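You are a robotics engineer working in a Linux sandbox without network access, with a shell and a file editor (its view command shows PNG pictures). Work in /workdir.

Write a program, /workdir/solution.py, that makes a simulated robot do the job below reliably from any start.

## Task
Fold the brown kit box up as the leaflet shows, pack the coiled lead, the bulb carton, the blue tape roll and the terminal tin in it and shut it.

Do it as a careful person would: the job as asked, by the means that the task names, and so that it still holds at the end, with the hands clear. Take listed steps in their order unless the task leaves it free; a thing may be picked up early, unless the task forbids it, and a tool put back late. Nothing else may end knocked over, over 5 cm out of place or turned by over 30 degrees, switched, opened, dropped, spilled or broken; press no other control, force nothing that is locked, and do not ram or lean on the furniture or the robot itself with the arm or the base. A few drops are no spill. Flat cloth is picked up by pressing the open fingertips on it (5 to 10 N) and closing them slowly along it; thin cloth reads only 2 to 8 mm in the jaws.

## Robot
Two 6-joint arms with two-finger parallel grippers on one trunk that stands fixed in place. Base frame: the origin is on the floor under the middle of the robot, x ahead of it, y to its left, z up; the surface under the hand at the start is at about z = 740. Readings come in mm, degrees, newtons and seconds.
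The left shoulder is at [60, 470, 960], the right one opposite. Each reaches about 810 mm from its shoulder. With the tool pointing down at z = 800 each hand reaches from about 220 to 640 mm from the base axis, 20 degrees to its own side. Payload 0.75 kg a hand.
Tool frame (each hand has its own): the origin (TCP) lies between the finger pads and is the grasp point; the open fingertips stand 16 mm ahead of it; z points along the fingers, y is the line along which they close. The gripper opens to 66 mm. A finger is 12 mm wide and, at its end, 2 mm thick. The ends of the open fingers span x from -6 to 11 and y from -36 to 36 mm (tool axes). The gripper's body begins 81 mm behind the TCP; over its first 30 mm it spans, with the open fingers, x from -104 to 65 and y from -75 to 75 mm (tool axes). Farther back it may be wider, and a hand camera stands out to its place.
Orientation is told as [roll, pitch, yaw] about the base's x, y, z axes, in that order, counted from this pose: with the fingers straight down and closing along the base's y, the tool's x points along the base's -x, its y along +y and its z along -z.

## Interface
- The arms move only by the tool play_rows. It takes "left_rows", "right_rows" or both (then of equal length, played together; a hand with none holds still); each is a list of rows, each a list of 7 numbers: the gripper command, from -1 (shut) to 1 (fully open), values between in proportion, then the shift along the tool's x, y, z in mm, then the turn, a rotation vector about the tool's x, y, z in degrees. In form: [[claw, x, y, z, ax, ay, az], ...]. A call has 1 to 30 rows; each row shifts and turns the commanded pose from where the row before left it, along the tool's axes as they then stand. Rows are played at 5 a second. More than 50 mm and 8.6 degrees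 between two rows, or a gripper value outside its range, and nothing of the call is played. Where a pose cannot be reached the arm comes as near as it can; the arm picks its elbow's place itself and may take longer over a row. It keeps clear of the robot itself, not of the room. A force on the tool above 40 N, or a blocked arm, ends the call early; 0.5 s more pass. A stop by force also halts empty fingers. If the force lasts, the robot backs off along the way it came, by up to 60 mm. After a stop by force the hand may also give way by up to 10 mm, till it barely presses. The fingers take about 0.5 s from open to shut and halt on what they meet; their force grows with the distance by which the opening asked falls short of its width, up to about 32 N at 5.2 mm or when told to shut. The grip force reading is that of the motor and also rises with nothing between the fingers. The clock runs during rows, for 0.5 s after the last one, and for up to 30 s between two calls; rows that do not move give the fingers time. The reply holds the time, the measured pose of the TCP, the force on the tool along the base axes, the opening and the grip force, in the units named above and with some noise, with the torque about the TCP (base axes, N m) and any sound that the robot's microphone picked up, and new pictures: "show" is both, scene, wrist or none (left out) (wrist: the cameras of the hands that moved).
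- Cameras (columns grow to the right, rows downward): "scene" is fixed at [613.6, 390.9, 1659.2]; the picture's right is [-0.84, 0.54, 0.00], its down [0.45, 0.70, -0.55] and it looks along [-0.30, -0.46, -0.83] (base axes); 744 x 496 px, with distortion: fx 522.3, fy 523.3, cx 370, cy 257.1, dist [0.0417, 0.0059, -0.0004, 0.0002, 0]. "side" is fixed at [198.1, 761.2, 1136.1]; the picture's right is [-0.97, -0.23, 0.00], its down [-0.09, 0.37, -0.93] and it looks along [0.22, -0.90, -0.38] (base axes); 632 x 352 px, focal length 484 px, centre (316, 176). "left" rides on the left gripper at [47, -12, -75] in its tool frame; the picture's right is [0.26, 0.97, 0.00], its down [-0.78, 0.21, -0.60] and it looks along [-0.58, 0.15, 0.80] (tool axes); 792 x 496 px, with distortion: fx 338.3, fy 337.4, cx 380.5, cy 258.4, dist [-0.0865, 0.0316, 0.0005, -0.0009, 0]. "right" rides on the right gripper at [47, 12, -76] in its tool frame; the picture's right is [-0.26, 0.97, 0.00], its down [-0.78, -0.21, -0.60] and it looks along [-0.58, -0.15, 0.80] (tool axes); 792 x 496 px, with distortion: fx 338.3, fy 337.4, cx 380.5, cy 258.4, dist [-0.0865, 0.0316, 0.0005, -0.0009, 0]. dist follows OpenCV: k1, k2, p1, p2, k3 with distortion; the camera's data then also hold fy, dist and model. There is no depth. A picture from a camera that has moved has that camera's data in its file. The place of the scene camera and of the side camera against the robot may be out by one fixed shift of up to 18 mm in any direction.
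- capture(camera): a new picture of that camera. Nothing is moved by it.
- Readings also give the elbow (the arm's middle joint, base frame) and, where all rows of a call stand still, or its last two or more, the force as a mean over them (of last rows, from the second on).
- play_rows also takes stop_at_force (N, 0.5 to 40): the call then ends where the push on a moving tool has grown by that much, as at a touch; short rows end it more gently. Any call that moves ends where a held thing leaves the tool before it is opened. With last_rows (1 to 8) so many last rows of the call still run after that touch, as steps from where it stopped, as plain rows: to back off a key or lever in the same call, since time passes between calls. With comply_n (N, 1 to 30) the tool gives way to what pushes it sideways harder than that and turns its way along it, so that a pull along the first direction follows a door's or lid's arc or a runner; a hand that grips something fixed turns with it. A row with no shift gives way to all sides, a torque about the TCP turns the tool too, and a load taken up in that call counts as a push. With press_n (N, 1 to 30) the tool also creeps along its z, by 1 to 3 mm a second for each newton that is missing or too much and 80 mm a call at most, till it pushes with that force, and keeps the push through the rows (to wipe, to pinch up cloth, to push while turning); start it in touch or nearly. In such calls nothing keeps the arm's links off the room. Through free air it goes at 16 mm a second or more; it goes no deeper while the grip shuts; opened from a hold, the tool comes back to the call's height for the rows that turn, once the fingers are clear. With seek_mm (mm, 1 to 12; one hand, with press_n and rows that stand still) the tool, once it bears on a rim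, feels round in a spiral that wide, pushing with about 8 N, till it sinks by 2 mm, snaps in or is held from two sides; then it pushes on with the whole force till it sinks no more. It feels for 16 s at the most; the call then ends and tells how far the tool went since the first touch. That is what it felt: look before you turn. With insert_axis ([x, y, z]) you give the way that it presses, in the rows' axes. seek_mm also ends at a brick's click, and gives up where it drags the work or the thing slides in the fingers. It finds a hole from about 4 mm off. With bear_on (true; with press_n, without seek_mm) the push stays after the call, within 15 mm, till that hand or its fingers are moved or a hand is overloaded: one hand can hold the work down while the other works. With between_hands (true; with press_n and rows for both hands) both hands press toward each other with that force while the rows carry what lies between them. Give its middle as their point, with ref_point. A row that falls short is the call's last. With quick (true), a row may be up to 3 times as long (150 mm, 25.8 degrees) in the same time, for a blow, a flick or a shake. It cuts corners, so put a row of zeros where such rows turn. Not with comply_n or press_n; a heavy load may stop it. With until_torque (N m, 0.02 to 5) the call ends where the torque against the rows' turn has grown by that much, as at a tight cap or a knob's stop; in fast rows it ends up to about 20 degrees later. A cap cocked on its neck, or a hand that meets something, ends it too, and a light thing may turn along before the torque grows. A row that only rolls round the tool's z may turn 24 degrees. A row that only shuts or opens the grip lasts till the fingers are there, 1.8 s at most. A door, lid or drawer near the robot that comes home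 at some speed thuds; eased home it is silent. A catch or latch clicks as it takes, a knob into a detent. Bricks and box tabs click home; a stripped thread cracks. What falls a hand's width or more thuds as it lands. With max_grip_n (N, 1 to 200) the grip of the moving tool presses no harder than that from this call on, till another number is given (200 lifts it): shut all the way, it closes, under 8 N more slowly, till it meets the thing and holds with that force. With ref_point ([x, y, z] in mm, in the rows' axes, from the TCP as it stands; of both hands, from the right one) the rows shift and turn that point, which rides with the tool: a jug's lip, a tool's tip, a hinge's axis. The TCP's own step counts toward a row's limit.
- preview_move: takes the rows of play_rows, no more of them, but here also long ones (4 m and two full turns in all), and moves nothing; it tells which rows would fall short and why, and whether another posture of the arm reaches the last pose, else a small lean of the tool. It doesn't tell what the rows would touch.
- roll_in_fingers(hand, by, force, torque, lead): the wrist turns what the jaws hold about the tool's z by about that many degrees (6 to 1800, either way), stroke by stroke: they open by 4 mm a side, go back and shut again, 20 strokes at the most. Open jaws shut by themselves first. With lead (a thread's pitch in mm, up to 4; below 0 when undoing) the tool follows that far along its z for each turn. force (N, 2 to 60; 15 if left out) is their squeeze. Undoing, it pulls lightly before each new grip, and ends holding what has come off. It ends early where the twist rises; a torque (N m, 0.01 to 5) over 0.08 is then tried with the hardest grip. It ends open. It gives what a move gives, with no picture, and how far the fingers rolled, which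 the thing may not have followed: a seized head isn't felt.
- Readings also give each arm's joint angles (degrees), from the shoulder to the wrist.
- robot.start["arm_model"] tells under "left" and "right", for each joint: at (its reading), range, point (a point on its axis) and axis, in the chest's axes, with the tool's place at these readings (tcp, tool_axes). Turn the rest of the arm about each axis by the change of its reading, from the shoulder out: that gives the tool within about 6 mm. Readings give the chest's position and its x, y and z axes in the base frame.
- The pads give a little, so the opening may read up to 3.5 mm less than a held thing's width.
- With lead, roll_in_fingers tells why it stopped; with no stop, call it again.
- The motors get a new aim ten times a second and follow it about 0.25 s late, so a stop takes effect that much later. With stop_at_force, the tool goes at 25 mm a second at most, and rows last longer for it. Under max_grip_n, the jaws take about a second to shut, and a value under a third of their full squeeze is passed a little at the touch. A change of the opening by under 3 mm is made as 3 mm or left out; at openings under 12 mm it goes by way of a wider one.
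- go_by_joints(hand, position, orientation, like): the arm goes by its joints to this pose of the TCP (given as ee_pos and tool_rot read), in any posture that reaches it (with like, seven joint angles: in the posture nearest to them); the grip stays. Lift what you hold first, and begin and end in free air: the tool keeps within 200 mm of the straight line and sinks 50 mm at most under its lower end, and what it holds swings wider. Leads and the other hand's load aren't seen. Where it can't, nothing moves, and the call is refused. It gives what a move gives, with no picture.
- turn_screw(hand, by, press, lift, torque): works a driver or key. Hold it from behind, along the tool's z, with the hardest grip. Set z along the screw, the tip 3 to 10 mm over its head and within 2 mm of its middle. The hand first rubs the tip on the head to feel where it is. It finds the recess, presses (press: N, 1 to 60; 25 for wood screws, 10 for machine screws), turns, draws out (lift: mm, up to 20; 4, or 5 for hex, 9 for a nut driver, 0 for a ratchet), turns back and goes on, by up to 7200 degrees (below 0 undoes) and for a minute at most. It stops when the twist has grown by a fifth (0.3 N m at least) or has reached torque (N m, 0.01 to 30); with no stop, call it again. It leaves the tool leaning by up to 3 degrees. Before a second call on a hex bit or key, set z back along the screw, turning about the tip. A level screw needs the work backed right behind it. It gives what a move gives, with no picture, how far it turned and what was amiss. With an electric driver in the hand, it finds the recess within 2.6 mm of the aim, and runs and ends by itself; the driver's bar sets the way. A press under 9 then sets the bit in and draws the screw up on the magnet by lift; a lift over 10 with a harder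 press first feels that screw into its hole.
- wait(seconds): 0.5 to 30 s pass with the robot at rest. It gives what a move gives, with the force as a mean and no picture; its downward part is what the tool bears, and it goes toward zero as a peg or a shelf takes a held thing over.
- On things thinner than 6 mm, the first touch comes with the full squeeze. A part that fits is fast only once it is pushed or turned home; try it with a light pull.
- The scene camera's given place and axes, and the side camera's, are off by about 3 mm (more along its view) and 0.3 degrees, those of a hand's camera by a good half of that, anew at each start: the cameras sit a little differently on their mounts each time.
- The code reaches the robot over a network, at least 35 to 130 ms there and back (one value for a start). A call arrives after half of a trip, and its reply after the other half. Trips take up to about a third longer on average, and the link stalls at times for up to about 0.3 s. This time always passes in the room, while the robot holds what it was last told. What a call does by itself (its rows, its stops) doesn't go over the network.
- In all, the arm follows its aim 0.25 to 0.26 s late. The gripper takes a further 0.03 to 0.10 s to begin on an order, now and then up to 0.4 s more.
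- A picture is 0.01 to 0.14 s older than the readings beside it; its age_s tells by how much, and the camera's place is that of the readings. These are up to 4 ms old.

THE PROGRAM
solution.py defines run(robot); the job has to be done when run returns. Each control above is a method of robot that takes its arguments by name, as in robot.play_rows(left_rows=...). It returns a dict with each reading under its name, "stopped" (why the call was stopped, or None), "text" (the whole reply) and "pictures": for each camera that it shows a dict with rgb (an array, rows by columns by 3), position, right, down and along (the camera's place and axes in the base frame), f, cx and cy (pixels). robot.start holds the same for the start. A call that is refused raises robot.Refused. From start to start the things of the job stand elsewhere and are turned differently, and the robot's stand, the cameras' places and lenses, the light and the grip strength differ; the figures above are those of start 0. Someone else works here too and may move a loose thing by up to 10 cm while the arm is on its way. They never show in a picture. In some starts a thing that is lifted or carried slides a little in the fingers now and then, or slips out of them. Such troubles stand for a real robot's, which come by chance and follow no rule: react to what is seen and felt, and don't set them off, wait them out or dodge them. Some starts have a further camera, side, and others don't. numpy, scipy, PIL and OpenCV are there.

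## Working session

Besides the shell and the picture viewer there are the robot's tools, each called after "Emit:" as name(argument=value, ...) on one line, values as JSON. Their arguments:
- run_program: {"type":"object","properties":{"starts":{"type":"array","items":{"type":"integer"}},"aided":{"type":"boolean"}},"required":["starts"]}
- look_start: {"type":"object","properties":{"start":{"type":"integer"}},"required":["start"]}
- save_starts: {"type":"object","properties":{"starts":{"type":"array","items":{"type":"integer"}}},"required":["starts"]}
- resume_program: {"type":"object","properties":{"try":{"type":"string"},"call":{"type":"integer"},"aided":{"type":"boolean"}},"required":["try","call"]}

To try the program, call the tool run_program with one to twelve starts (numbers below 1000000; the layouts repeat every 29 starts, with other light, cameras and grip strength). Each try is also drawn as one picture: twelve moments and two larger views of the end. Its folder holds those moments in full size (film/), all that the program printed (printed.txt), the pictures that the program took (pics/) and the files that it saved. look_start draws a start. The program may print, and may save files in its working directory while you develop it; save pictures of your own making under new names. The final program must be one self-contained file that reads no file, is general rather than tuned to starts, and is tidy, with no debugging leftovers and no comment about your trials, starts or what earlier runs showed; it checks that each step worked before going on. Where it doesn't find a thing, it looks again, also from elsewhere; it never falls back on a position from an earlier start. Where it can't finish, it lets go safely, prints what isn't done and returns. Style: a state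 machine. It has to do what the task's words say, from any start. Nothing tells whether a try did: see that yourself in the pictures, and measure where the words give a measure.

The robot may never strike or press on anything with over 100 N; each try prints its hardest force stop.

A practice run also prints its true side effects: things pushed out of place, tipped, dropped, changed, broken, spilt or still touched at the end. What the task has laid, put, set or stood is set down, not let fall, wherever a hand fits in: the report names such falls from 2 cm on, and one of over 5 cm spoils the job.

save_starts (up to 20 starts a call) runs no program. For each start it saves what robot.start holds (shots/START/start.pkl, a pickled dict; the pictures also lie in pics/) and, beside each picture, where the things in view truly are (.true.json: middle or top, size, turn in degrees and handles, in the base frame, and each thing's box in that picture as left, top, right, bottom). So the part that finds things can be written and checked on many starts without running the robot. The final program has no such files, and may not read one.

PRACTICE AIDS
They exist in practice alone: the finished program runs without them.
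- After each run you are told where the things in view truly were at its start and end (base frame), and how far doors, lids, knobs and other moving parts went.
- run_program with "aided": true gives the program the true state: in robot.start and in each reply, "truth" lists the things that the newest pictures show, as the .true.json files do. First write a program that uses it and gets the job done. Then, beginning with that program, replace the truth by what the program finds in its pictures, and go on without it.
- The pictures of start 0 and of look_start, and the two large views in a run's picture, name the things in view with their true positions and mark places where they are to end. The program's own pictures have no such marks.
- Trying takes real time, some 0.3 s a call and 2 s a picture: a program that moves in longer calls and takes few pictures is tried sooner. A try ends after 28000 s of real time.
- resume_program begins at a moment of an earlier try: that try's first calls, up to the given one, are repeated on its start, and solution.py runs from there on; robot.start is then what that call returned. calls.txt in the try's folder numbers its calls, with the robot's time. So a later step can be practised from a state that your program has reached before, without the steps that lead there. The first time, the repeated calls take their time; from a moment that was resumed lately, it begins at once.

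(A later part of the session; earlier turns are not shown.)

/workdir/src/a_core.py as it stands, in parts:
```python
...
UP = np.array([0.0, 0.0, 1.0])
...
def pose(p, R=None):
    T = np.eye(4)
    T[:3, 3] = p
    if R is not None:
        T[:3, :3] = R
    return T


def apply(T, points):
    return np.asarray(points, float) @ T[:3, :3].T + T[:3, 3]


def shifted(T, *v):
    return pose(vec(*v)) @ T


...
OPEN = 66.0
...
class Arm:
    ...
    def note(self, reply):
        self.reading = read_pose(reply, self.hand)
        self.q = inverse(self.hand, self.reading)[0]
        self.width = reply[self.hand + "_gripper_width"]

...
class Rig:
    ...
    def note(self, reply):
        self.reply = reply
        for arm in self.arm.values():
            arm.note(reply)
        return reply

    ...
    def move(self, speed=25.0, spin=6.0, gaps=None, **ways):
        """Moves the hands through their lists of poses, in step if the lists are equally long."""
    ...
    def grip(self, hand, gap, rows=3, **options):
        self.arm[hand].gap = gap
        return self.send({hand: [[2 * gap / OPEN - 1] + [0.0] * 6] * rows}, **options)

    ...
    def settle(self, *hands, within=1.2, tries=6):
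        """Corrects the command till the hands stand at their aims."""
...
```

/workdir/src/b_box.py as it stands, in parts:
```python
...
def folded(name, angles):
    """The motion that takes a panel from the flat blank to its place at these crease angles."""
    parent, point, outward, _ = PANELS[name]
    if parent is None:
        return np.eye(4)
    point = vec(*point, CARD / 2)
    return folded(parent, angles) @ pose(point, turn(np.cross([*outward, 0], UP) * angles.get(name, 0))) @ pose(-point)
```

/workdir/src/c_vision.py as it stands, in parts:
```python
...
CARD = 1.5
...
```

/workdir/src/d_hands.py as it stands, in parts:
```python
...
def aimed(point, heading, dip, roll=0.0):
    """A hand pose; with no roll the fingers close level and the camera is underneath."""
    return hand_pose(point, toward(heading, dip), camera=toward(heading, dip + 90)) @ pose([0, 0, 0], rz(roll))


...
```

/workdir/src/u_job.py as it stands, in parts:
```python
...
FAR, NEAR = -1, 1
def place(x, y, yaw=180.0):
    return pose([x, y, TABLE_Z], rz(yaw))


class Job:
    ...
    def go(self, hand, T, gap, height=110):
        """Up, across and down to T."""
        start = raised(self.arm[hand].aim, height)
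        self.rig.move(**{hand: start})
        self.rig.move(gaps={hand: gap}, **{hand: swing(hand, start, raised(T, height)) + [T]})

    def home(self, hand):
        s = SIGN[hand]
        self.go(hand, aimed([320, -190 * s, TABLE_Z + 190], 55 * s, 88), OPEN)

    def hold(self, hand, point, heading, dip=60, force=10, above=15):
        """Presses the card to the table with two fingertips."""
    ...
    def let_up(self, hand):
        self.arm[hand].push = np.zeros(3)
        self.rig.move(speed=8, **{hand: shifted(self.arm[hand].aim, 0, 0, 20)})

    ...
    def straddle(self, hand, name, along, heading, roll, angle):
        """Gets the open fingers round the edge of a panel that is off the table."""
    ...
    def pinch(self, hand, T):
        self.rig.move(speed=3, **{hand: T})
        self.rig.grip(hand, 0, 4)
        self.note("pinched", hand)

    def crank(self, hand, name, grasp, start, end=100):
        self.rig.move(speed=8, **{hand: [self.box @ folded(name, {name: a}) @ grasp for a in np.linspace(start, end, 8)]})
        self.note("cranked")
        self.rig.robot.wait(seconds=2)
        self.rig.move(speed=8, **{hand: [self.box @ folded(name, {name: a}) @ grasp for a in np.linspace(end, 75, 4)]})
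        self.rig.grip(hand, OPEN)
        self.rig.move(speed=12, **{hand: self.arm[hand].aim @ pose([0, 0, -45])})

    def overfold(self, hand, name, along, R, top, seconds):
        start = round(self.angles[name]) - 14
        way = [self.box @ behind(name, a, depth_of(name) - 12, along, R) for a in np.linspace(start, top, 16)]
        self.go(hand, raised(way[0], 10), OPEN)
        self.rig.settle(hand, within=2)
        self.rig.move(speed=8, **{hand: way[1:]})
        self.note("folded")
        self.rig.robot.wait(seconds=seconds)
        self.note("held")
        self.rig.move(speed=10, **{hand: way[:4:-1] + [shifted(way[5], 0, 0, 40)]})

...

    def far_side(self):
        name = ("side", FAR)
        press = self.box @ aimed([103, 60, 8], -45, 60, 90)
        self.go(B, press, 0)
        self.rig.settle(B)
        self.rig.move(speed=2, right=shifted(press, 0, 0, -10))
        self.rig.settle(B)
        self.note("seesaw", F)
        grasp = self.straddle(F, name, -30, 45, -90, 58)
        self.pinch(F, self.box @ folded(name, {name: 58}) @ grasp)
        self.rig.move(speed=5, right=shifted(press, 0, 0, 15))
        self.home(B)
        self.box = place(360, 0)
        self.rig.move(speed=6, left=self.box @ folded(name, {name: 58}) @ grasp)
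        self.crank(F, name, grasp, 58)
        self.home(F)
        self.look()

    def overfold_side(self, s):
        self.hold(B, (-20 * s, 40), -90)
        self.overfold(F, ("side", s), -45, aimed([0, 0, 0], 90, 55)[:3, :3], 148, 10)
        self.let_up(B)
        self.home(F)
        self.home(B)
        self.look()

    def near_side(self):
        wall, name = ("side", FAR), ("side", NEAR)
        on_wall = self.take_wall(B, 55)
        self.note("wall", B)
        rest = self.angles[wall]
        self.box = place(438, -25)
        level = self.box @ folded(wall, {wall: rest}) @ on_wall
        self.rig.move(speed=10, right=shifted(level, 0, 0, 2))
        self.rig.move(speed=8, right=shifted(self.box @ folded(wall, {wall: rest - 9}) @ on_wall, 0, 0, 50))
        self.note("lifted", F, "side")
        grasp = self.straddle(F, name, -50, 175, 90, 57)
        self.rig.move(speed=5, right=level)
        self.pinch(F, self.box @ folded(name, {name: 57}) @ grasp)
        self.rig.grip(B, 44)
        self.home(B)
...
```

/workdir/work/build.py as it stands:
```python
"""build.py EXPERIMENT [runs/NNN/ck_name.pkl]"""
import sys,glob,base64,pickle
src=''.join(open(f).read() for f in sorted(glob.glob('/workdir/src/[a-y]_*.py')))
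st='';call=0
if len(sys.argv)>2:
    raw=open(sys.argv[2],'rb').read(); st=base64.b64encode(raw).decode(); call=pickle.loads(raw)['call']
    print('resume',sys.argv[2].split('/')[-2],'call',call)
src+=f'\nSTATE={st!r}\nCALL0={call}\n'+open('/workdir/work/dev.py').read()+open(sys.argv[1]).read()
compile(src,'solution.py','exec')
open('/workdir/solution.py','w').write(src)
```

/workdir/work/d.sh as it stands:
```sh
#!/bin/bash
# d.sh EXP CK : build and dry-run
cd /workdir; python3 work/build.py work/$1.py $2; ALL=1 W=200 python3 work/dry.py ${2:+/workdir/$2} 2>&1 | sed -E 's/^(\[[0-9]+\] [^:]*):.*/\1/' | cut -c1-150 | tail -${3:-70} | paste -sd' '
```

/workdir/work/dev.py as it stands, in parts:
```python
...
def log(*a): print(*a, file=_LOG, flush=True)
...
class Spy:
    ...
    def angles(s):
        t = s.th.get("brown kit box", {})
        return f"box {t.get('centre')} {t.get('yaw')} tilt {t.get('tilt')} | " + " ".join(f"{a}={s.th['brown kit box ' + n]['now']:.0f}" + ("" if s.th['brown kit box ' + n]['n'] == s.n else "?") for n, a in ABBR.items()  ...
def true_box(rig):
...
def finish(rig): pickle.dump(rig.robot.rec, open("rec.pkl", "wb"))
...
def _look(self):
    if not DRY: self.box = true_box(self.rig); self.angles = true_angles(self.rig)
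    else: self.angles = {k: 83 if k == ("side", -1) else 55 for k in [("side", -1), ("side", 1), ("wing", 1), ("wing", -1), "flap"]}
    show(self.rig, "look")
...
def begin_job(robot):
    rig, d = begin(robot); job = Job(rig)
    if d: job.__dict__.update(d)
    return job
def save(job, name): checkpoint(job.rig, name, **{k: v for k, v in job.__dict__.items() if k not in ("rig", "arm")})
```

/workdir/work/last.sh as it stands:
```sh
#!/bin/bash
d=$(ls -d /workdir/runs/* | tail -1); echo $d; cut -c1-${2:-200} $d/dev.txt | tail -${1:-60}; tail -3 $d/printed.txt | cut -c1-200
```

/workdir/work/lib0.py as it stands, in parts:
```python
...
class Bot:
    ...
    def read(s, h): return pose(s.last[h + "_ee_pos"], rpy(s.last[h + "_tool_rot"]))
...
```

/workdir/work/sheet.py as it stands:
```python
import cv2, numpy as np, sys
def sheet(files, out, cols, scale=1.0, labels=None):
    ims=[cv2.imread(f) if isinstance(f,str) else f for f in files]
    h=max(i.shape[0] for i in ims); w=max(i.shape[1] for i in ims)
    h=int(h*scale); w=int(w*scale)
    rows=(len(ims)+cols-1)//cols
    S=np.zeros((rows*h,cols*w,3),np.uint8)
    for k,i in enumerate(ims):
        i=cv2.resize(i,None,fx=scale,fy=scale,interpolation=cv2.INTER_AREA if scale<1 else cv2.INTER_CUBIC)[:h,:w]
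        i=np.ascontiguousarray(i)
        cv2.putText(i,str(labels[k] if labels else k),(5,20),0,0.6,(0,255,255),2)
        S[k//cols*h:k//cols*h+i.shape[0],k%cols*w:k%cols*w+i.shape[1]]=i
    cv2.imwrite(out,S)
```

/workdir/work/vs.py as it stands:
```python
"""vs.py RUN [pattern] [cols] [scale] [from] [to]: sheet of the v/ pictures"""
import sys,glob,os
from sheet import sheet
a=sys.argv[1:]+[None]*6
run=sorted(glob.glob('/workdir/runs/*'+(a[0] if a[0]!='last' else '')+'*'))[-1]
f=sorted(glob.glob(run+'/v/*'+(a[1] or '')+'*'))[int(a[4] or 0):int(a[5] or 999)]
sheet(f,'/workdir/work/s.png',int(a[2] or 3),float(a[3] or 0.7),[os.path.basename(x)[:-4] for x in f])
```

Emit:
resume_program(try="012_start5", call=50, aided=true)

```text
start 5: the program ran to its end; ended at 253 s after 101 calls; force stops 1, the hardest at 40 N; side effects: kit box is still touched; kit box right side is still touched; picture: runs/021_start5/film.png
truly, at the start (base frame, mm): brown kit box middle [413.0, 9.0, 741.0], turned 179.0 degrees; coiled lead middle [277.0, 240.0, 750.0], turned 178.0 degrees; brown kit box inside top [413.0, 8.0, 742.0], turned 179.0 degrees; bulb carton middle [526.0, 295.0, 754.0], turned -119.0 degrees; blue tape roll middle [604.0, 184.0, 749.0], turned 116.0 degrees; terminal tin middle [328.0, -432.0, 750.0], turned 172.0 degrees; brown kit box right back ear middle [299.0, -101.0, 741.0], turned to 0.0 degrees (shut 90.0, open 0.0); brown kit box back wall middle [411.0, -103.0, 741.0], turned to -0.0 degrees (shut 90.0, open 0.0); brown kit box inner wall middle [416.0, 179.0, 741.0], turned to -0.0 degrees (shut 90.0, open 0.0); brown kit box right side middle [300.0, 11.0, 741.0], turned to -0.0 degrees (shut 90.0, open 0.0);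 brown kit box right lid wing middle [306.0, -212.0, 741.0], turned to 0.0 degrees (shut 90.0, open 0.0); brown kit box wall top middle [415.0, 150.0, 741.0], turned to -0.0 degrees (shut 90.0, open 0.0); brown kit box lid middle [409.0, -210.0, 741.0], turned to 0.0 degrees (shut 90.0, open 0.0); brown kit box front wall middle [415.0, 121.0, 741.0], turned to -0.0 degrees (shut 90.0, open 0.0); brown kit box left front ear middle [527.0, 119.0, 741.0], turned to -0.0 degrees (shut 90.0, open 0.0); brown kit box left back ear middle [524.0, -104.0, 741.0], turned to 0.0 degrees (shut 90.0, open 0.0)
truly, at the end (base frame, mm): brown kit box middle [446.0, -28.0, 741.0], turned -179.0 degrees; coiled lead middle [277.0, 240.0, 750.0], turned 178.0 degrees; brown kit box inside top [446.0, -30.0, 742.0], turned -179.0 degrees; bulb carton middle [526.0, 295.0, 754.0], turned -119.0 degrees; blue tape roll middle [604.0, 184.0, 749.0], turned 116.0 degrees; terminal tin middle [328.0, -432.0, 750.0], turned 172.0 degrees; brown kit box right side middle [333.0, -29.0, 741.0], turned to -0.0 degrees (shut 90.0, open 0.0); brown kit box back wall middle [447.0, -140.0, 741.0], turned to 0.0 degrees (shut 90.0, open 0.0); brown kit box right front ear middle [332.0, 83.0, 741.0], turned to 0.2 degrees (shut 90.0, open 0.0); brown kit box left side middle [536.0, -27.0, 767.0], turned to 80.7 degrees (shut 90.0, open 0.0); brown kit box left back ear middle [538.0, -138.0, 767.0], turned to -0.9 degrees (shut 90.0, open 0.0); brown kit box front wall middle [444.0, 84.0, 741.0], turned to 0.1 degrees (shut 90.0, open 0.0); brown kit box wall top middle [444.0, 113.0, 741.0], turned to 0.1 degrees (shut 90.0, open 0.0); brown kit box inner wall middle [444.0, 142.0, 742.0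], turned to 0.0 degrees (shut 90.0, open 0.0); brown kit box right back ear middle [334.0, -141.0, 741.0], turned to 0.5 degrees (shut 90.0, open 0.0); brown kit box left front ear middle [535.0, 85.0, 767.0], turned to -0.9 degrees (shut 90.0, open 0.0)
truly, parts that move: brown kit box right back ear turns from 90 (shut) to 0 (open) degrees: 0 at the start, 0 to 0.5 on the way, 0.5 at the end; brown kit box back wall turns from 90 (shut) to 0 (open) degrees: -0 at the start, -1.2 to 0.1 on the way, 0 at the end; brown kit box inner wall turns from 90 (shut) to 0 (open) degrees: -0 at the start, -0 to -0 on the way, 0 at the end; brown kit box right side turns from 90 (shut) to 0 (open) degrees: -0 at the start, -1.3 to 0.1 on the way, -0 at the end; brown kit box right lid wing turns from 90 (shut) to 0 (open) degrees: 0 at the start, 0 to 0.1 on the way, 0.1 at the end; brown kit box wall top turns from 90 (shut) to 0 (open) degrees: -0 at the start, -0 to 0.1 on the way, 0.1 at the end; brown kit box lid turns from 90 (shut) to 0 (open) degrees: 0 at the start, -0.2 to 0.1 on the way, -0.1 at the end; brown kit box front wall turns from 90 (shut) to 0 (open) degrees: -0 at the start, -0 to 0.3 on the way, 0.1 at the end
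```

```bash
cd /workdir; sed -i 's/ F {np.array(rig.reply\[h + ._contact_force.\])}//' work/dev.py; work/last.sh; cd work; python3 vs.py last "" 4 0.5
```

```text
/workdir/runs/021_start5
[67] seesaw: box [309.0, 9.0, 751.0] -175.0 tilt 8 | RS=-1 RFE=0 WT=0 RW=0
       L at [ -17.6 -179.8  191.6] miss [-2.2 -0.4  1.6] F [ 3.1 -3.  -0.8] w 66.0 R at [102.9  59.7  -0.6] miss [-0.1 -0.3  1.4] F [ 3.3  5.6 -2.5] w 0.0
[73] outside: box [310.0, 9.0, 748.0] -175.0 tilt 5 | RS=-1 RFE=0 WT=0 RW=0
       L at [-122.   -30.5   34.1] miss [-0.2 -0.5 -0.4] F [11.8 -6.  -7.2] w 66.0 R at [102.4  59.2   0.2] miss [-0.6 -0.8  2.2] F [ 1.5  3.8 -0.5] w 0.0
[75] under: box [311.0, 9.0, 747.0] -175.0 tilt 5 | RS=-1 RFE=0 WT=0 RW=0
       L at [-100.2  -32.6   23.5] miss [-1.3 -2.6  1. ] F [10.7 -5.1 -6.5] w 66.0 R at [102.3  59.4   0.4] miss [-0.7 -0.6  2.4] F [ 1.1  2.5 -2.1] w 0.0
[78] pinched: box [300.0, 5.0, 741.0] -175.0 tilt 0 | LS=50 RS=-1 FW=0 WT=0 RW=0
       L at [-96.8 -27.7  29.6] miss [4.1 2.3 5.5] F [ 0.4 -0.7  2. ] w 3.5 R at [98.7 59.7  2.6] miss [-4.3 -0.3  4.6] F [ 1.6  1.1 -1.3] w 0.0
[83] cranked: box [363.0, -3.0, 741.0] 179.0 tilt 0 | LS=100 RFE=0 FW=0 WT=0 LW=0? RW=0?
       L at [-83.4 -24.9  38.9] miss [-2.   5.1 11. ] F [ 5.7 -5.1  1. ] w 1.5 R at [ 44.3 192.3 191.6] miss [4.3 2.3 1.6] F [ 4.5  4.  -1.8] w 65.5
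[89] look: box [362.0, -2.0, 741.0] 180.0 tilt 0 | LS=54? RFE=0 FW=0 WT=0 LW=0? RW=0
CHECKPOINT far1 89
[99] folded: box [362.0, -2.0, 741.0] 180.0 tilt 0 | LS=135 RS=0 LFE=-0 RFE=0 LBE=-0 RBE=0 FW=0 WT=0 BW=0 LW=0? RW=0?
       L at [-29.3 -48.1  29. ] miss [-8.1 -3.1  5. ] F [2.2 0.6 5.6] w 65.8 R at [18.8 37.8  3.7] miss [-1.2 -2.2  2.2] F [-0.1 -0.5 12.7] w 24.0
[100] held: box [362.0, -2.0, 741.0] 180.0 tilt 0 | LS=138 RS=0 LFE=-4 RFE=0 LBE=-4 RBE=0 WT=0 BW=0 LW=0? RW=0?
       L at [-29.3 -48.1  29. ] miss [-8.1 -3.1  5. ] F [2.2 0.6 5.6] w 65.8 R at [18.8 37.8  3.7] miss [-1.2 -2.2  2.2] F [-0.1 -0.5 12.7] w 24.0
[106] look: box [361.0, -3.0, 741.0] 180.0 tilt 0 | LS=82? RS=0? LFE=-1 RFE=0 LBE=-1 RBE=0 WT=0 LW=0? RW=0
CHECKPOINT far2 106
[111] wall: box [364.0, -2.0, 741.0] 180.0 tilt 0 | LS=82 RS=0? LFE=-1 RFE=0? LBE=-1 RBE=0 FW=0 WT=0 BW=-0 LID=0 LW=0 RW=0?
       L at [  40.4 -194.4  190.4] miss [-0.6 -1.4  0.4] F [ 4.4 -3.4 -2.7] w 65.5 R at [-92.4  53.6  33.3] miss [-1.5 -1.4  1.1] F [-3.9 -2.   2.6] w 1.5
[115] lifted: box [439.0, -25.0, 773.0] 180.0 tilt 13 | LS=60 RS=0? LFE=-1 RFE=0? LBE=-1 RBE=0? FW=0 WT=0 BW=-1 LID=-0 LW=0 RW=0?
       L at [ 117.7 -216.6  190.7] miss [-0.3 -1.6  0.7] F [ 2.7 -3.3 -1. ] w 65.5 R at [-94.5  54.1  82. ] miss [ 1.2 -0.9  1. ] F [-12.1  -5.1   2. ] w 1.5
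[122] outside: box [440.0, -25.0, 773.0] 180.0 tilt 13 | LS=60 RS=0 LFE=-1 RFE=0 LBE=-1 RBE=0 FW=0 WT=0 BW=-1 LID=-0? LW=0 RW=0?
       L at [121.2 -50.2  34. ] miss [-0.9 -0.2 -0.9] F [ 1.8 -7.1 -4.1] w 65.5 R at [-95.   54.   81.9] miss [ 0.8 -1.   0.9] F [-7.5 -3.3  1.7] w 1.5
[124] under: box [441.0, -26.0, 772.0] 180.0 tilt 13 | LS=60 RS=0 LFE=-1? RFE=0 LBE=-1 RBE=0 FW=0 WT=0 BW=-1 LID=-0? LW=0 RW=0?
       L at [101.5 -46.6  21.1] miss [ 2.4  3.4 -1.9] F [-4.5  8.1  4.1] w 65.5 R at [-95.8  55.4  81.9] miss [-0.   0.4  0.9] F [-6.9 -3.6  0.7] w 1.5
[128] pinched: box [441.0, -24.0, 745.0] 180.0 tilt 1 | LS=81 RS=0 LFE=-1? RFE=0 LBE=-1 RBE=0 FW=0 WT=0 BW=-0 LID=-0? LW=0 RW=0?
       L at [100.6 -47.9  21. ] miss [-0.6  2.1 -2.9] F [ 2.1 -6.7 -4.1] w 0.0 R at [-92.6  54.1  38.5] miss [-1.7 -0.9  6.3] F [10.3  5.5 -4.7] w 1.5
[132] cranked: box [441.0, -24.0, 741.0] 180.0 tilt 0 | LS=81 RS=0 LFE=-1 RFE=0 LBE=-1? RBE=0 WT=0 BW=-0 LID=-0? LW=0? RW=0
       L at [ 78.3 -49.7  28.2] miss [-3.2  0.3  0.4] F [-7.7 10.5  1.9] w 0.0 R at [119.9 165.5 192.5] miss [1.9 0.5 2.5] F [ 6.   5.5 -0.6] w 66.0
[138] look: box [441.0, -24.0, 741.0] 180.0 tilt 0 | LS=81? RS=0 LFE=-1? RFE=0 LBE=-1 RBE=0 WT=0 BW=-0 LID=0 LW=0? RW=0
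CHECKPOINT near1 138
   STOPPED 151 stopped in row 6 (left hand): the force on the tool passed its limit at 40 N (the readings are from after the stop); the commanded pose is now the measured one
TROUBLE stopped in row 6 (left hand): the force on the tool passed its limit at 40 N (the readings are from after the stop); the commanded pose is now the measured one
```

View /workdir/work/s.png

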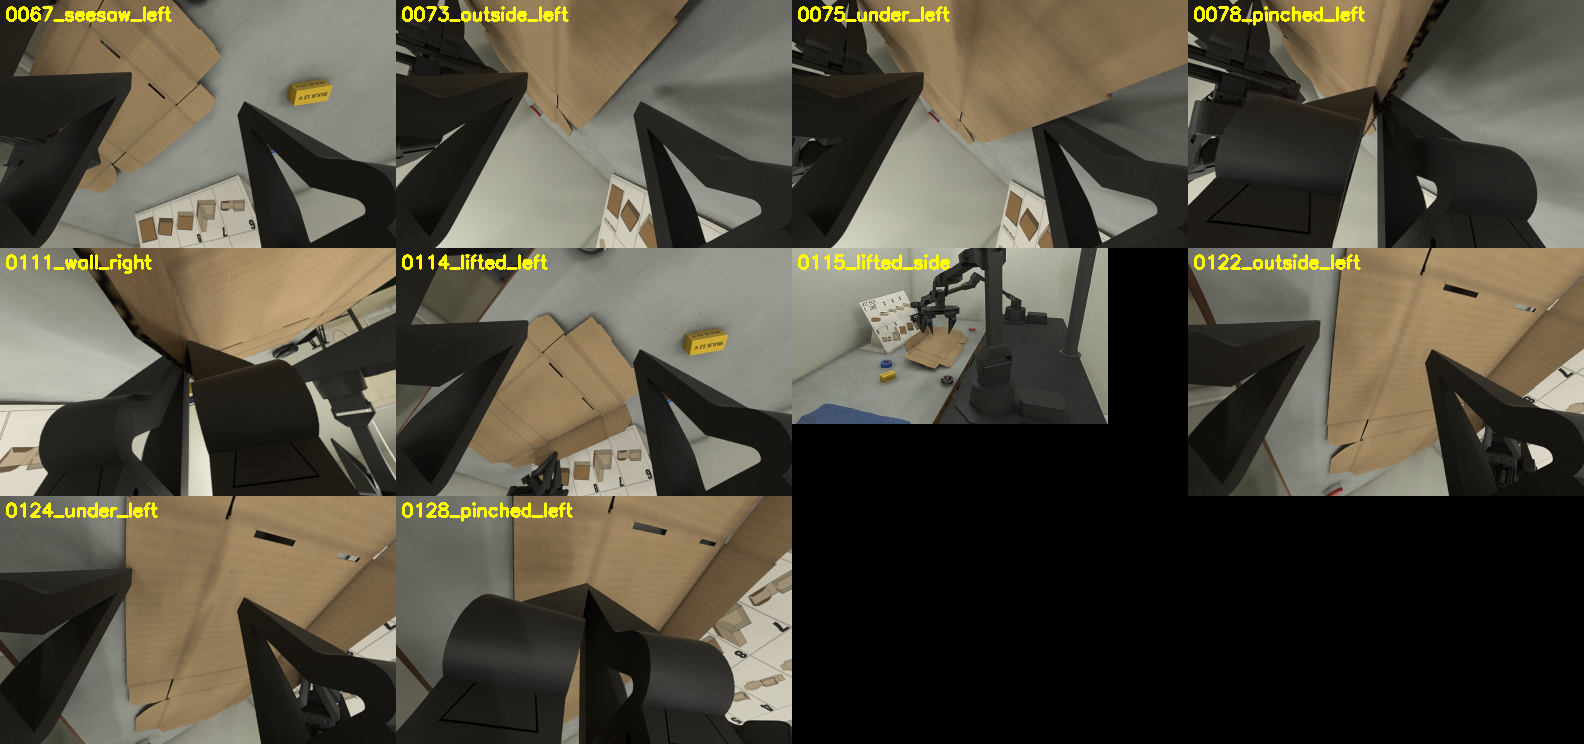

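```bash
cd /workdir; python3 - <<'EOF'
s=open('src/u_job.py').read()
i=s.index('    def crank('); j=s.index('    def overfold(')
s=s[:i]+'''    def crank(self, hand, name, grasp, start, end=100, goal=None):
        """Rolls the pinched panel up against the table, carries the box to its goal and lets go."""
        def way(a, b):
            return [self.box @ folded(name, {name: angle}) @ grasp for angle in np.linspace(a, b, 6)]
        self.rig.move(speed=8, **{hand: way(start, end) + way(end, 78)})
        self.note("cranked")
        if goal is not None:
            self.box = goal
            self.rig.move(speed=10, **{hand: way(78, 78)[0]})
        self.rig.grip(hand, OPEN)
        self.rig.move(speed=12, **{hand: self.arm[hand].aim @ pose([0, 0, -45])})

'''+s[j:]
i=s.index('    def far_side(')
s=s[:i]+'''    def far_side(self):
        name = ("side", FAR)
        press = self.box @ aimed([103, 60, 8], -45, 60, 90)
        self.go(B, press, 0)
        self.rig.settle(B)
        self.rig.move(speed=2, right=shifted(press, 0, 0, -14))
        self.note("seesaw", F)
        grasp = self.straddle(F, name, -30, 45, -90, 58)
        self.pinch(F, self.box @ folded(name, {name: 58}) @ grasp)
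        self.rig.move(speed=5, right=shifted(press, 0, 0, 15))
        self.home(B)
        self.crank(F, name, grasp, 58, goal=place(425, 0))
        self.home(F)
        self.look()

    def near_side(self):
        wall, name = ("side", FAR), ("side", NEAR)
        R = aimed([0, 0, 0], -125, 62)[:3, :3]
        way = [self.box @ pose(apply(folded(wall, {wall: a}), [-126, 35, CARD + 1]), R) for a in np.linspace(self.angles[wall] + 15, 0, 10)]
        self.go(B, way[0], 0)
        self.rig.settle(B, within=2)
        self.rig.move(speed=5, right=way)
        self.arm[B].push = -UP * 5
        self.rig.move(right=way[-1])
        self.note("rocked", F, "side")
        grasp = self.straddle(F, name, -50, 175, 90, 58)
        self.pinch(F, self.box @ folded(name, {name: 58}) @ grasp)
        self.arm[B].push = np.zeros(3)
        self.rig.move(speed=8, right=way[::-1])
        self.home(B)
        self.crank(F, name, grasp, 58, goal=place(385, 0))
        self.home(F)
        self.look()

    def overfold_sides(self):
        self.hold(B, (0, 45), -90)
        for s in (FAR, NEAR):
            self.overfold(F, ("side", s), -45, aimed([0, 0, 0], 90, 55)[:3, :3], 149, 10)
        self.let_up(B)
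        self.home(F)
        self.home(B)
        self.look()
'''
open('src/u_job.py','w').write(s)
EOF
cat > work/e14.py <<'EOF'
def run(robot):
    job = begin_job(robot)
    job.rig.move(left=job.arm[F].aim @ pose([0, 0, -40]))
    job.home(F)
    try:
        job.far_side(); save(job, "far")
        job.near_side(); save(job, "near")
        job.overfold_sides(); save(job, "sides")
    except Trouble as e: log("TROUBLE", e)
    finish(job.rig)
EOF
sed -i 's/83 if k == ("side", -1) else 55/55/' work/dev.py
work/d.sh e14 runs/012_start5/ck_ready.pkl
```

```text
resume 012_start5 call 50
[63] seesaw [72] outside [74] under [77] pinched [81] cranked [86] look CHECKPOINT far 86 [98] rocked    DRY {'l.rail~plat': -0.2}    DRY {'l.rail~plat': 1.7}    DRY {'l.rail~plat': -3.2}    DRY {'l.rail~plat': 1.7}    DRY {'l.rail~plat': -3.2}    DRY {'l.rail~plat': 1.6}    DRY {'l.rail~plat': -3.0} [107] outside    DRY {'l.rail~plat': -4.3} [109] under [112] pinched [116] cranked [121] look CHECKPOINT near 121 [136] folded [137] held [147] folded [148] held [154] look CHECKPOINT sides 154 
```

```bash
cd /workdir; sed -i 's/place(425, 0)/place(442, 10)/; s/-50, 175, 90, 58/-40, 175, 90, 60/' src/u_job.py; python3 - <<'EOF'
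s=open('/workdir/src/u_job.py').read()
i=s.index('def near_side'); s=s[:i]+s[i:].replace('name: 58','name: 60').replace('grasp, 58','grasp, 60')
open('/workdir/src/u_job.py','w').write(s)
EOF
work/d.sh e14 runs/012_start5/ck_ready.pkl
```

```text
resume 012_start5 call 50
[63] seesaw [72] outside [74] under [77] pinched [81] cranked [86] look CHECKPOINT far 86 [98] rocked [107] outside [109] under [112] pinched [116] cranked [121] look CHECKPOINT near 121 [136] folded [137] held [147] folded [148] held [154] look CHECKPOINT sides 154 
```

Emit:
resume_program(try="012_start5", call=50, aided=true)

```text
start 5: the program ran to its end; ended at 198 s after 73 calls; force stops 1, the hardest at 40 N; side effects: kit box is still touched; kit box left side is still touched; picture: runs/022_start5/film.png
truly, at the start (base frame, mm): brown kit box middle [413.0, 9.0, 741.0], turned 179.0 degrees; coiled lead middle [277.0, 240.0, 750.0], turned 178.0 degrees; brown kit box inside top [413.0, 8.0, 742.0], turned 179.0 degrees; bulb carton middle [526.0, 295.0, 754.0], turned -119.0 degrees; blue tape roll middle [604.0, 184.0, 749.0], turned 116.0 degrees; terminal tin middle [328.0, -432.0, 750.0], turned 172.0 degrees; brown kit box right back ear middle [299.0, -101.0, 741.0], turned to 0.0 degrees (shut 90.0, open 0.0); brown kit box back wall middle [411.0, -103.0, 741.0], turned to -0.0 degrees (shut 90.0, open 0.0); brown kit box inner wall middle [416.0, 179.0, 741.0], turned to -0.0 degrees (shut 90.0, open 0.0); brown kit box right side middle [300.0, 11.0, 741.0], turned to -0.0 degrees (shut 90.0, open 0.0); brown kit box right lid wing middle [306.0, -212.0, 741.0], turned to 0.0 degrees (shut 90.0, open 0.0); brown kit box wall top middle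 [415.0, 150.0, 741.0], turned to -0.0 degrees (shut 90.0, open 0.0); brown kit box lid middle [409.0, -210.0, 741.0], turned to 0.0 degrees (shut 90.0, open 0.0); brown kit box front wall middle [415.0, 121.0, 741.0], turned to -0.0 degrees (shut 90.0, open 0.0); brown kit box left front ear middle [527.0, 119.0, 741.0], turned to -0.0 degrees (shut 90.0, open 0.0); brown kit box left back ear middle [524.0, -104.0, 741.0], turned to 0.0 degrees (shut 90.0, open 0.0)
truly, at the end (base frame, mm): brown kit box middle [401.0, -1.0, 741.0], turned 177.0 degrees; coiled lead middle [277.0, 240.0, 750.0], turned 178.0 degrees; brown kit box inside top [401.0, -2.0, 742.0], turned 177.0 degrees; bulb carton middle [526.0, 295.0, 754.0], turned -119.0 degrees; blue tape roll middle [604.0, 184.0, 749.0], turned 116.0 degrees; terminal tin middle [328.0, -432.0, 750.0], turned 172.0 degrees; brown kit box left side middle [514.0, -7.0, 741.0], turned to 0.3 degrees (shut 90.0, open 0.0); brown kit box back wall middle [395.0, -113.0, 741.0], turned to 0.1 degrees (shut 90.0, open 0.0); brown kit box left front ear middle [520.0, 105.0, 742.0], turned to 0.3 degrees (shut 90.0, open 0.0); brown kit box right side middle [297.0, 5.0, 760.0], turned to 46.3 degrees (shut 90.0, open 0.0); brown kit box front wall middle [407.0, 111.0, 741.0], turned to 0.2 degrees (shut 90.0, open 0.0); brown kit box right back ear middle [291.0, -107.0, 760.0], turned to 0.4 degrees (shut 90.0, open 0.0); brown kit box left back ear middle [508.0, -118.0, 741.0], turned to 0.2 degrees (shut 90.0, open 0.0); brown kit box wall top middle [409.0, 140.0, 741.0], turned to 0.1 degrees (shut 90.0, open 0.0); brown kit box inner wall middle [410.0, 169.0, 742.0], turned to 0.0 degrees (shut 90.0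, open 0.0); brown kit box lid middle [390.0, -220.0, 741.0], turned to -0.1 degrees (shut 90.0, open 0.0)
truly, parts that move: brown kit box right back ear turns from 90 (shut) to 0 (open) degrees: 0 at the start, 0 to 0.5 on the way, 0.4 at the end; brown kit box back wall turns from 90 (shut) to 0 (open) degrees: -0 at the start, -0 to 2.1 on the way, 0.1 at the end; brown kit box inner wall turns from 90 (shut) to 0 (open) degrees: -0 at the start, -0 to -0 on the way, 0 at the end; brown kit box right side turns from 90 (shut) to 0 (open) degrees: -0 at the start, -8.5 to 77 on the way, 46.3 at the end; brown kit box right lid wing turns from 90 (shut) to 0 (open) degrees: 0 at the start, 0 to 0.4 on the way, 0.4 at the end; brown kit box wall top turns from 90 (shut) to 0 (open) degrees: -0 at the start, -0 to 0.1 on the way, 0.1 at the end; brown kit box lid turns from 90 (shut) to 0 (open) degrees: 0 at the start, -0.2 to 0.3 on the way, -0.1 at the end; brown kit box front wall turns from 90 (shut) to 0 (open) degrees: -0 at the start, -0.1 to 0.3 on the way, 0.2 at the end
```

```bash
cd /workdir; sed -i "s/ and s.th\['brown kit box ' + n\]\['now'\])/ and abs(s.th['brown kit box ' + n]['now']) > 1.5)/" work/dev.py; work/last.sh; cd work; python3 vs.py last "" 4 0.45
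```

```text
/workdir/runs/022_start5
[57] seesaw: box [311.0, 11.0, 761.0] -177.0 tilt 15 | RS=-1 RFE=0 WT=0 RW=0
       L at [ -17.9 -179.4  190.8] miss [-2.5  0.   0.8] w 66.0 R at [101.8  57.4  -2.4] miss [-1.2 -2.6  3.6] w 0.0
[65] outside: box [311.0, 12.0, 761.0] -177.0 tilt 15 | RS=-1 RFE=0 WT=0 RW=0
       L at [-120.8  -30.7   33.7] miss [ 1.  -0.7 -0.8] w 66.0 R at [101.6  56.2  -2.7] miss [-1.4 -3.8  3.3] w 0.0
[67] under: box [312.0, 13.0, 758.0] -177.0 tilt 13 | RS=-4 RFE=0? WT=0 BW=0 RW=0
       L at [-101.2  -30.5   21.5] miss [-2.4 -0.5 -1. ] w 66.0 R at [101.7  55.8  -2.6] miss [-1.3 -4.2  3.4] w 0.0
[70] pinched: box [317.0, 13.0, 747.0] -178.0 tilt 4 | LS=53 RS=-8 LFE=0 RFE=0? FW=0 WT=0 BW=0 RW=0
       L at [-98.8 -27.7  25.7] miss [2.1 2.3 1.6] w 1.5 R at [100.2  53.1  -0.7] miss [-2.8 -6.9  5.3] w 0.0
[74] cranked: box [317.0, 14.0, 747.0] -178.0 tilt 3 | LS=75 RS=-1 LFE=0 FW=0 WT=0 BW=0 LW=0? RW=0?
       L at [-93.4 -30.   27.4] miss [-1.4 -0.  -0.3] w 1.5 R at [  9.  201.6 192. ] miss [4.5 1.6 2. ] w 65.5
[79] look: box [438.0, 13.0, 741.0] -180.0 tilt 0 | LS=46? RS=0 LFE=0? RBE=0 FW=-0 WT=0 LW=0? RW=0
CHECKPOINT far 79
[87] rocked: box [441.0, 14.0, 749.0] -179.0 tilt 5 | LS=5 RS=0? LFE=0 LBE=0 RBE=0? FW=0 WT=0 BW=1 LID=0 LW=1 RW=0?
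       L at [ 117.7 -179.   189.6] miss [-0.3 -2.  -0.4] w 65.5 R at [-125.9   30.4    2.9] miss [ 0.1 -4.6  0.4] w 0.0
[94] outside: box [441.0, 14.0, 746.0] -179.0 tilt 3 | LS=3 RS=0 LFE=0 LBE=0 RBE=0 FW=0 WT=0 BW=1 LID=0? LW=1 RW=0?
       L at [120.8 -39.   34. ] miss [-0.4  1.   0.5] w 65.5 R at [-125.9   30.5    2.9] miss [ 0.1 -4.5  0.4] w 0.0
[96] under: box [441.0, 14.0, 746.0] -179.0 tilt 3 | LS=3 RS=0 LFE=0 LBE=0 RBE=0 FW=0 WT=0 BW=1 LID=0? LW=1? RW=0?
       L at [104.3 -37.   21.9] miss [6.1 3.  0.4] w 66.0 R at [-125.8   30.5    2.9] miss [ 0.2 -4.5  0.4] w 0.0
[99] pinched: box [443.0, 16.0, 743.0] 180.0 tilt 1 | LS=1 RS=56 LFE=0 LBE=0 RBE=0 FW=0 WT=0 LID=0? LW=1? RW=0?
       L at [ 97.3 -39.3  28.9] miss [-2.8  0.7  4.3] w 1.5 R at [-126.3   31.1    3.3] miss [-0.3 -3.9  0.8] w 0.0
[103] cranked: box [443.0, 15.0, 742.0] 179.0 tilt 0 | LS=17 RS=77 LFE=0 LBE=0? RBE=0 FW=0 WT=0 BW=0 LW=1? RW=0
       L at [ 87.9 -38.6  30. ] miss [-4.1  1.4  2.3] w 1.5 R at [119.6 202.4 190.8] miss [ 1.6 -0.6  0.8] w 66.0
[108] look: box [395.0, 5.0, 741.0] 180.0 tilt 0 | LS=17? RS=47 LFE=0? LBE=0? RBE=0 FW=0 WT=0 LW=1? RW=0
CHECKPOINT near 108
   STOPPED 123 stopped in row 7 (left hand): the force on the tool passed its limit at 40 N (the readings are from after the stop); the commanded pose is now the measured one
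TROUBLE stopped in row 7 (left hand): the force on the tool passed its limit at 40 N (the readings are from after the stop); the commanded pose is now the measured one
```

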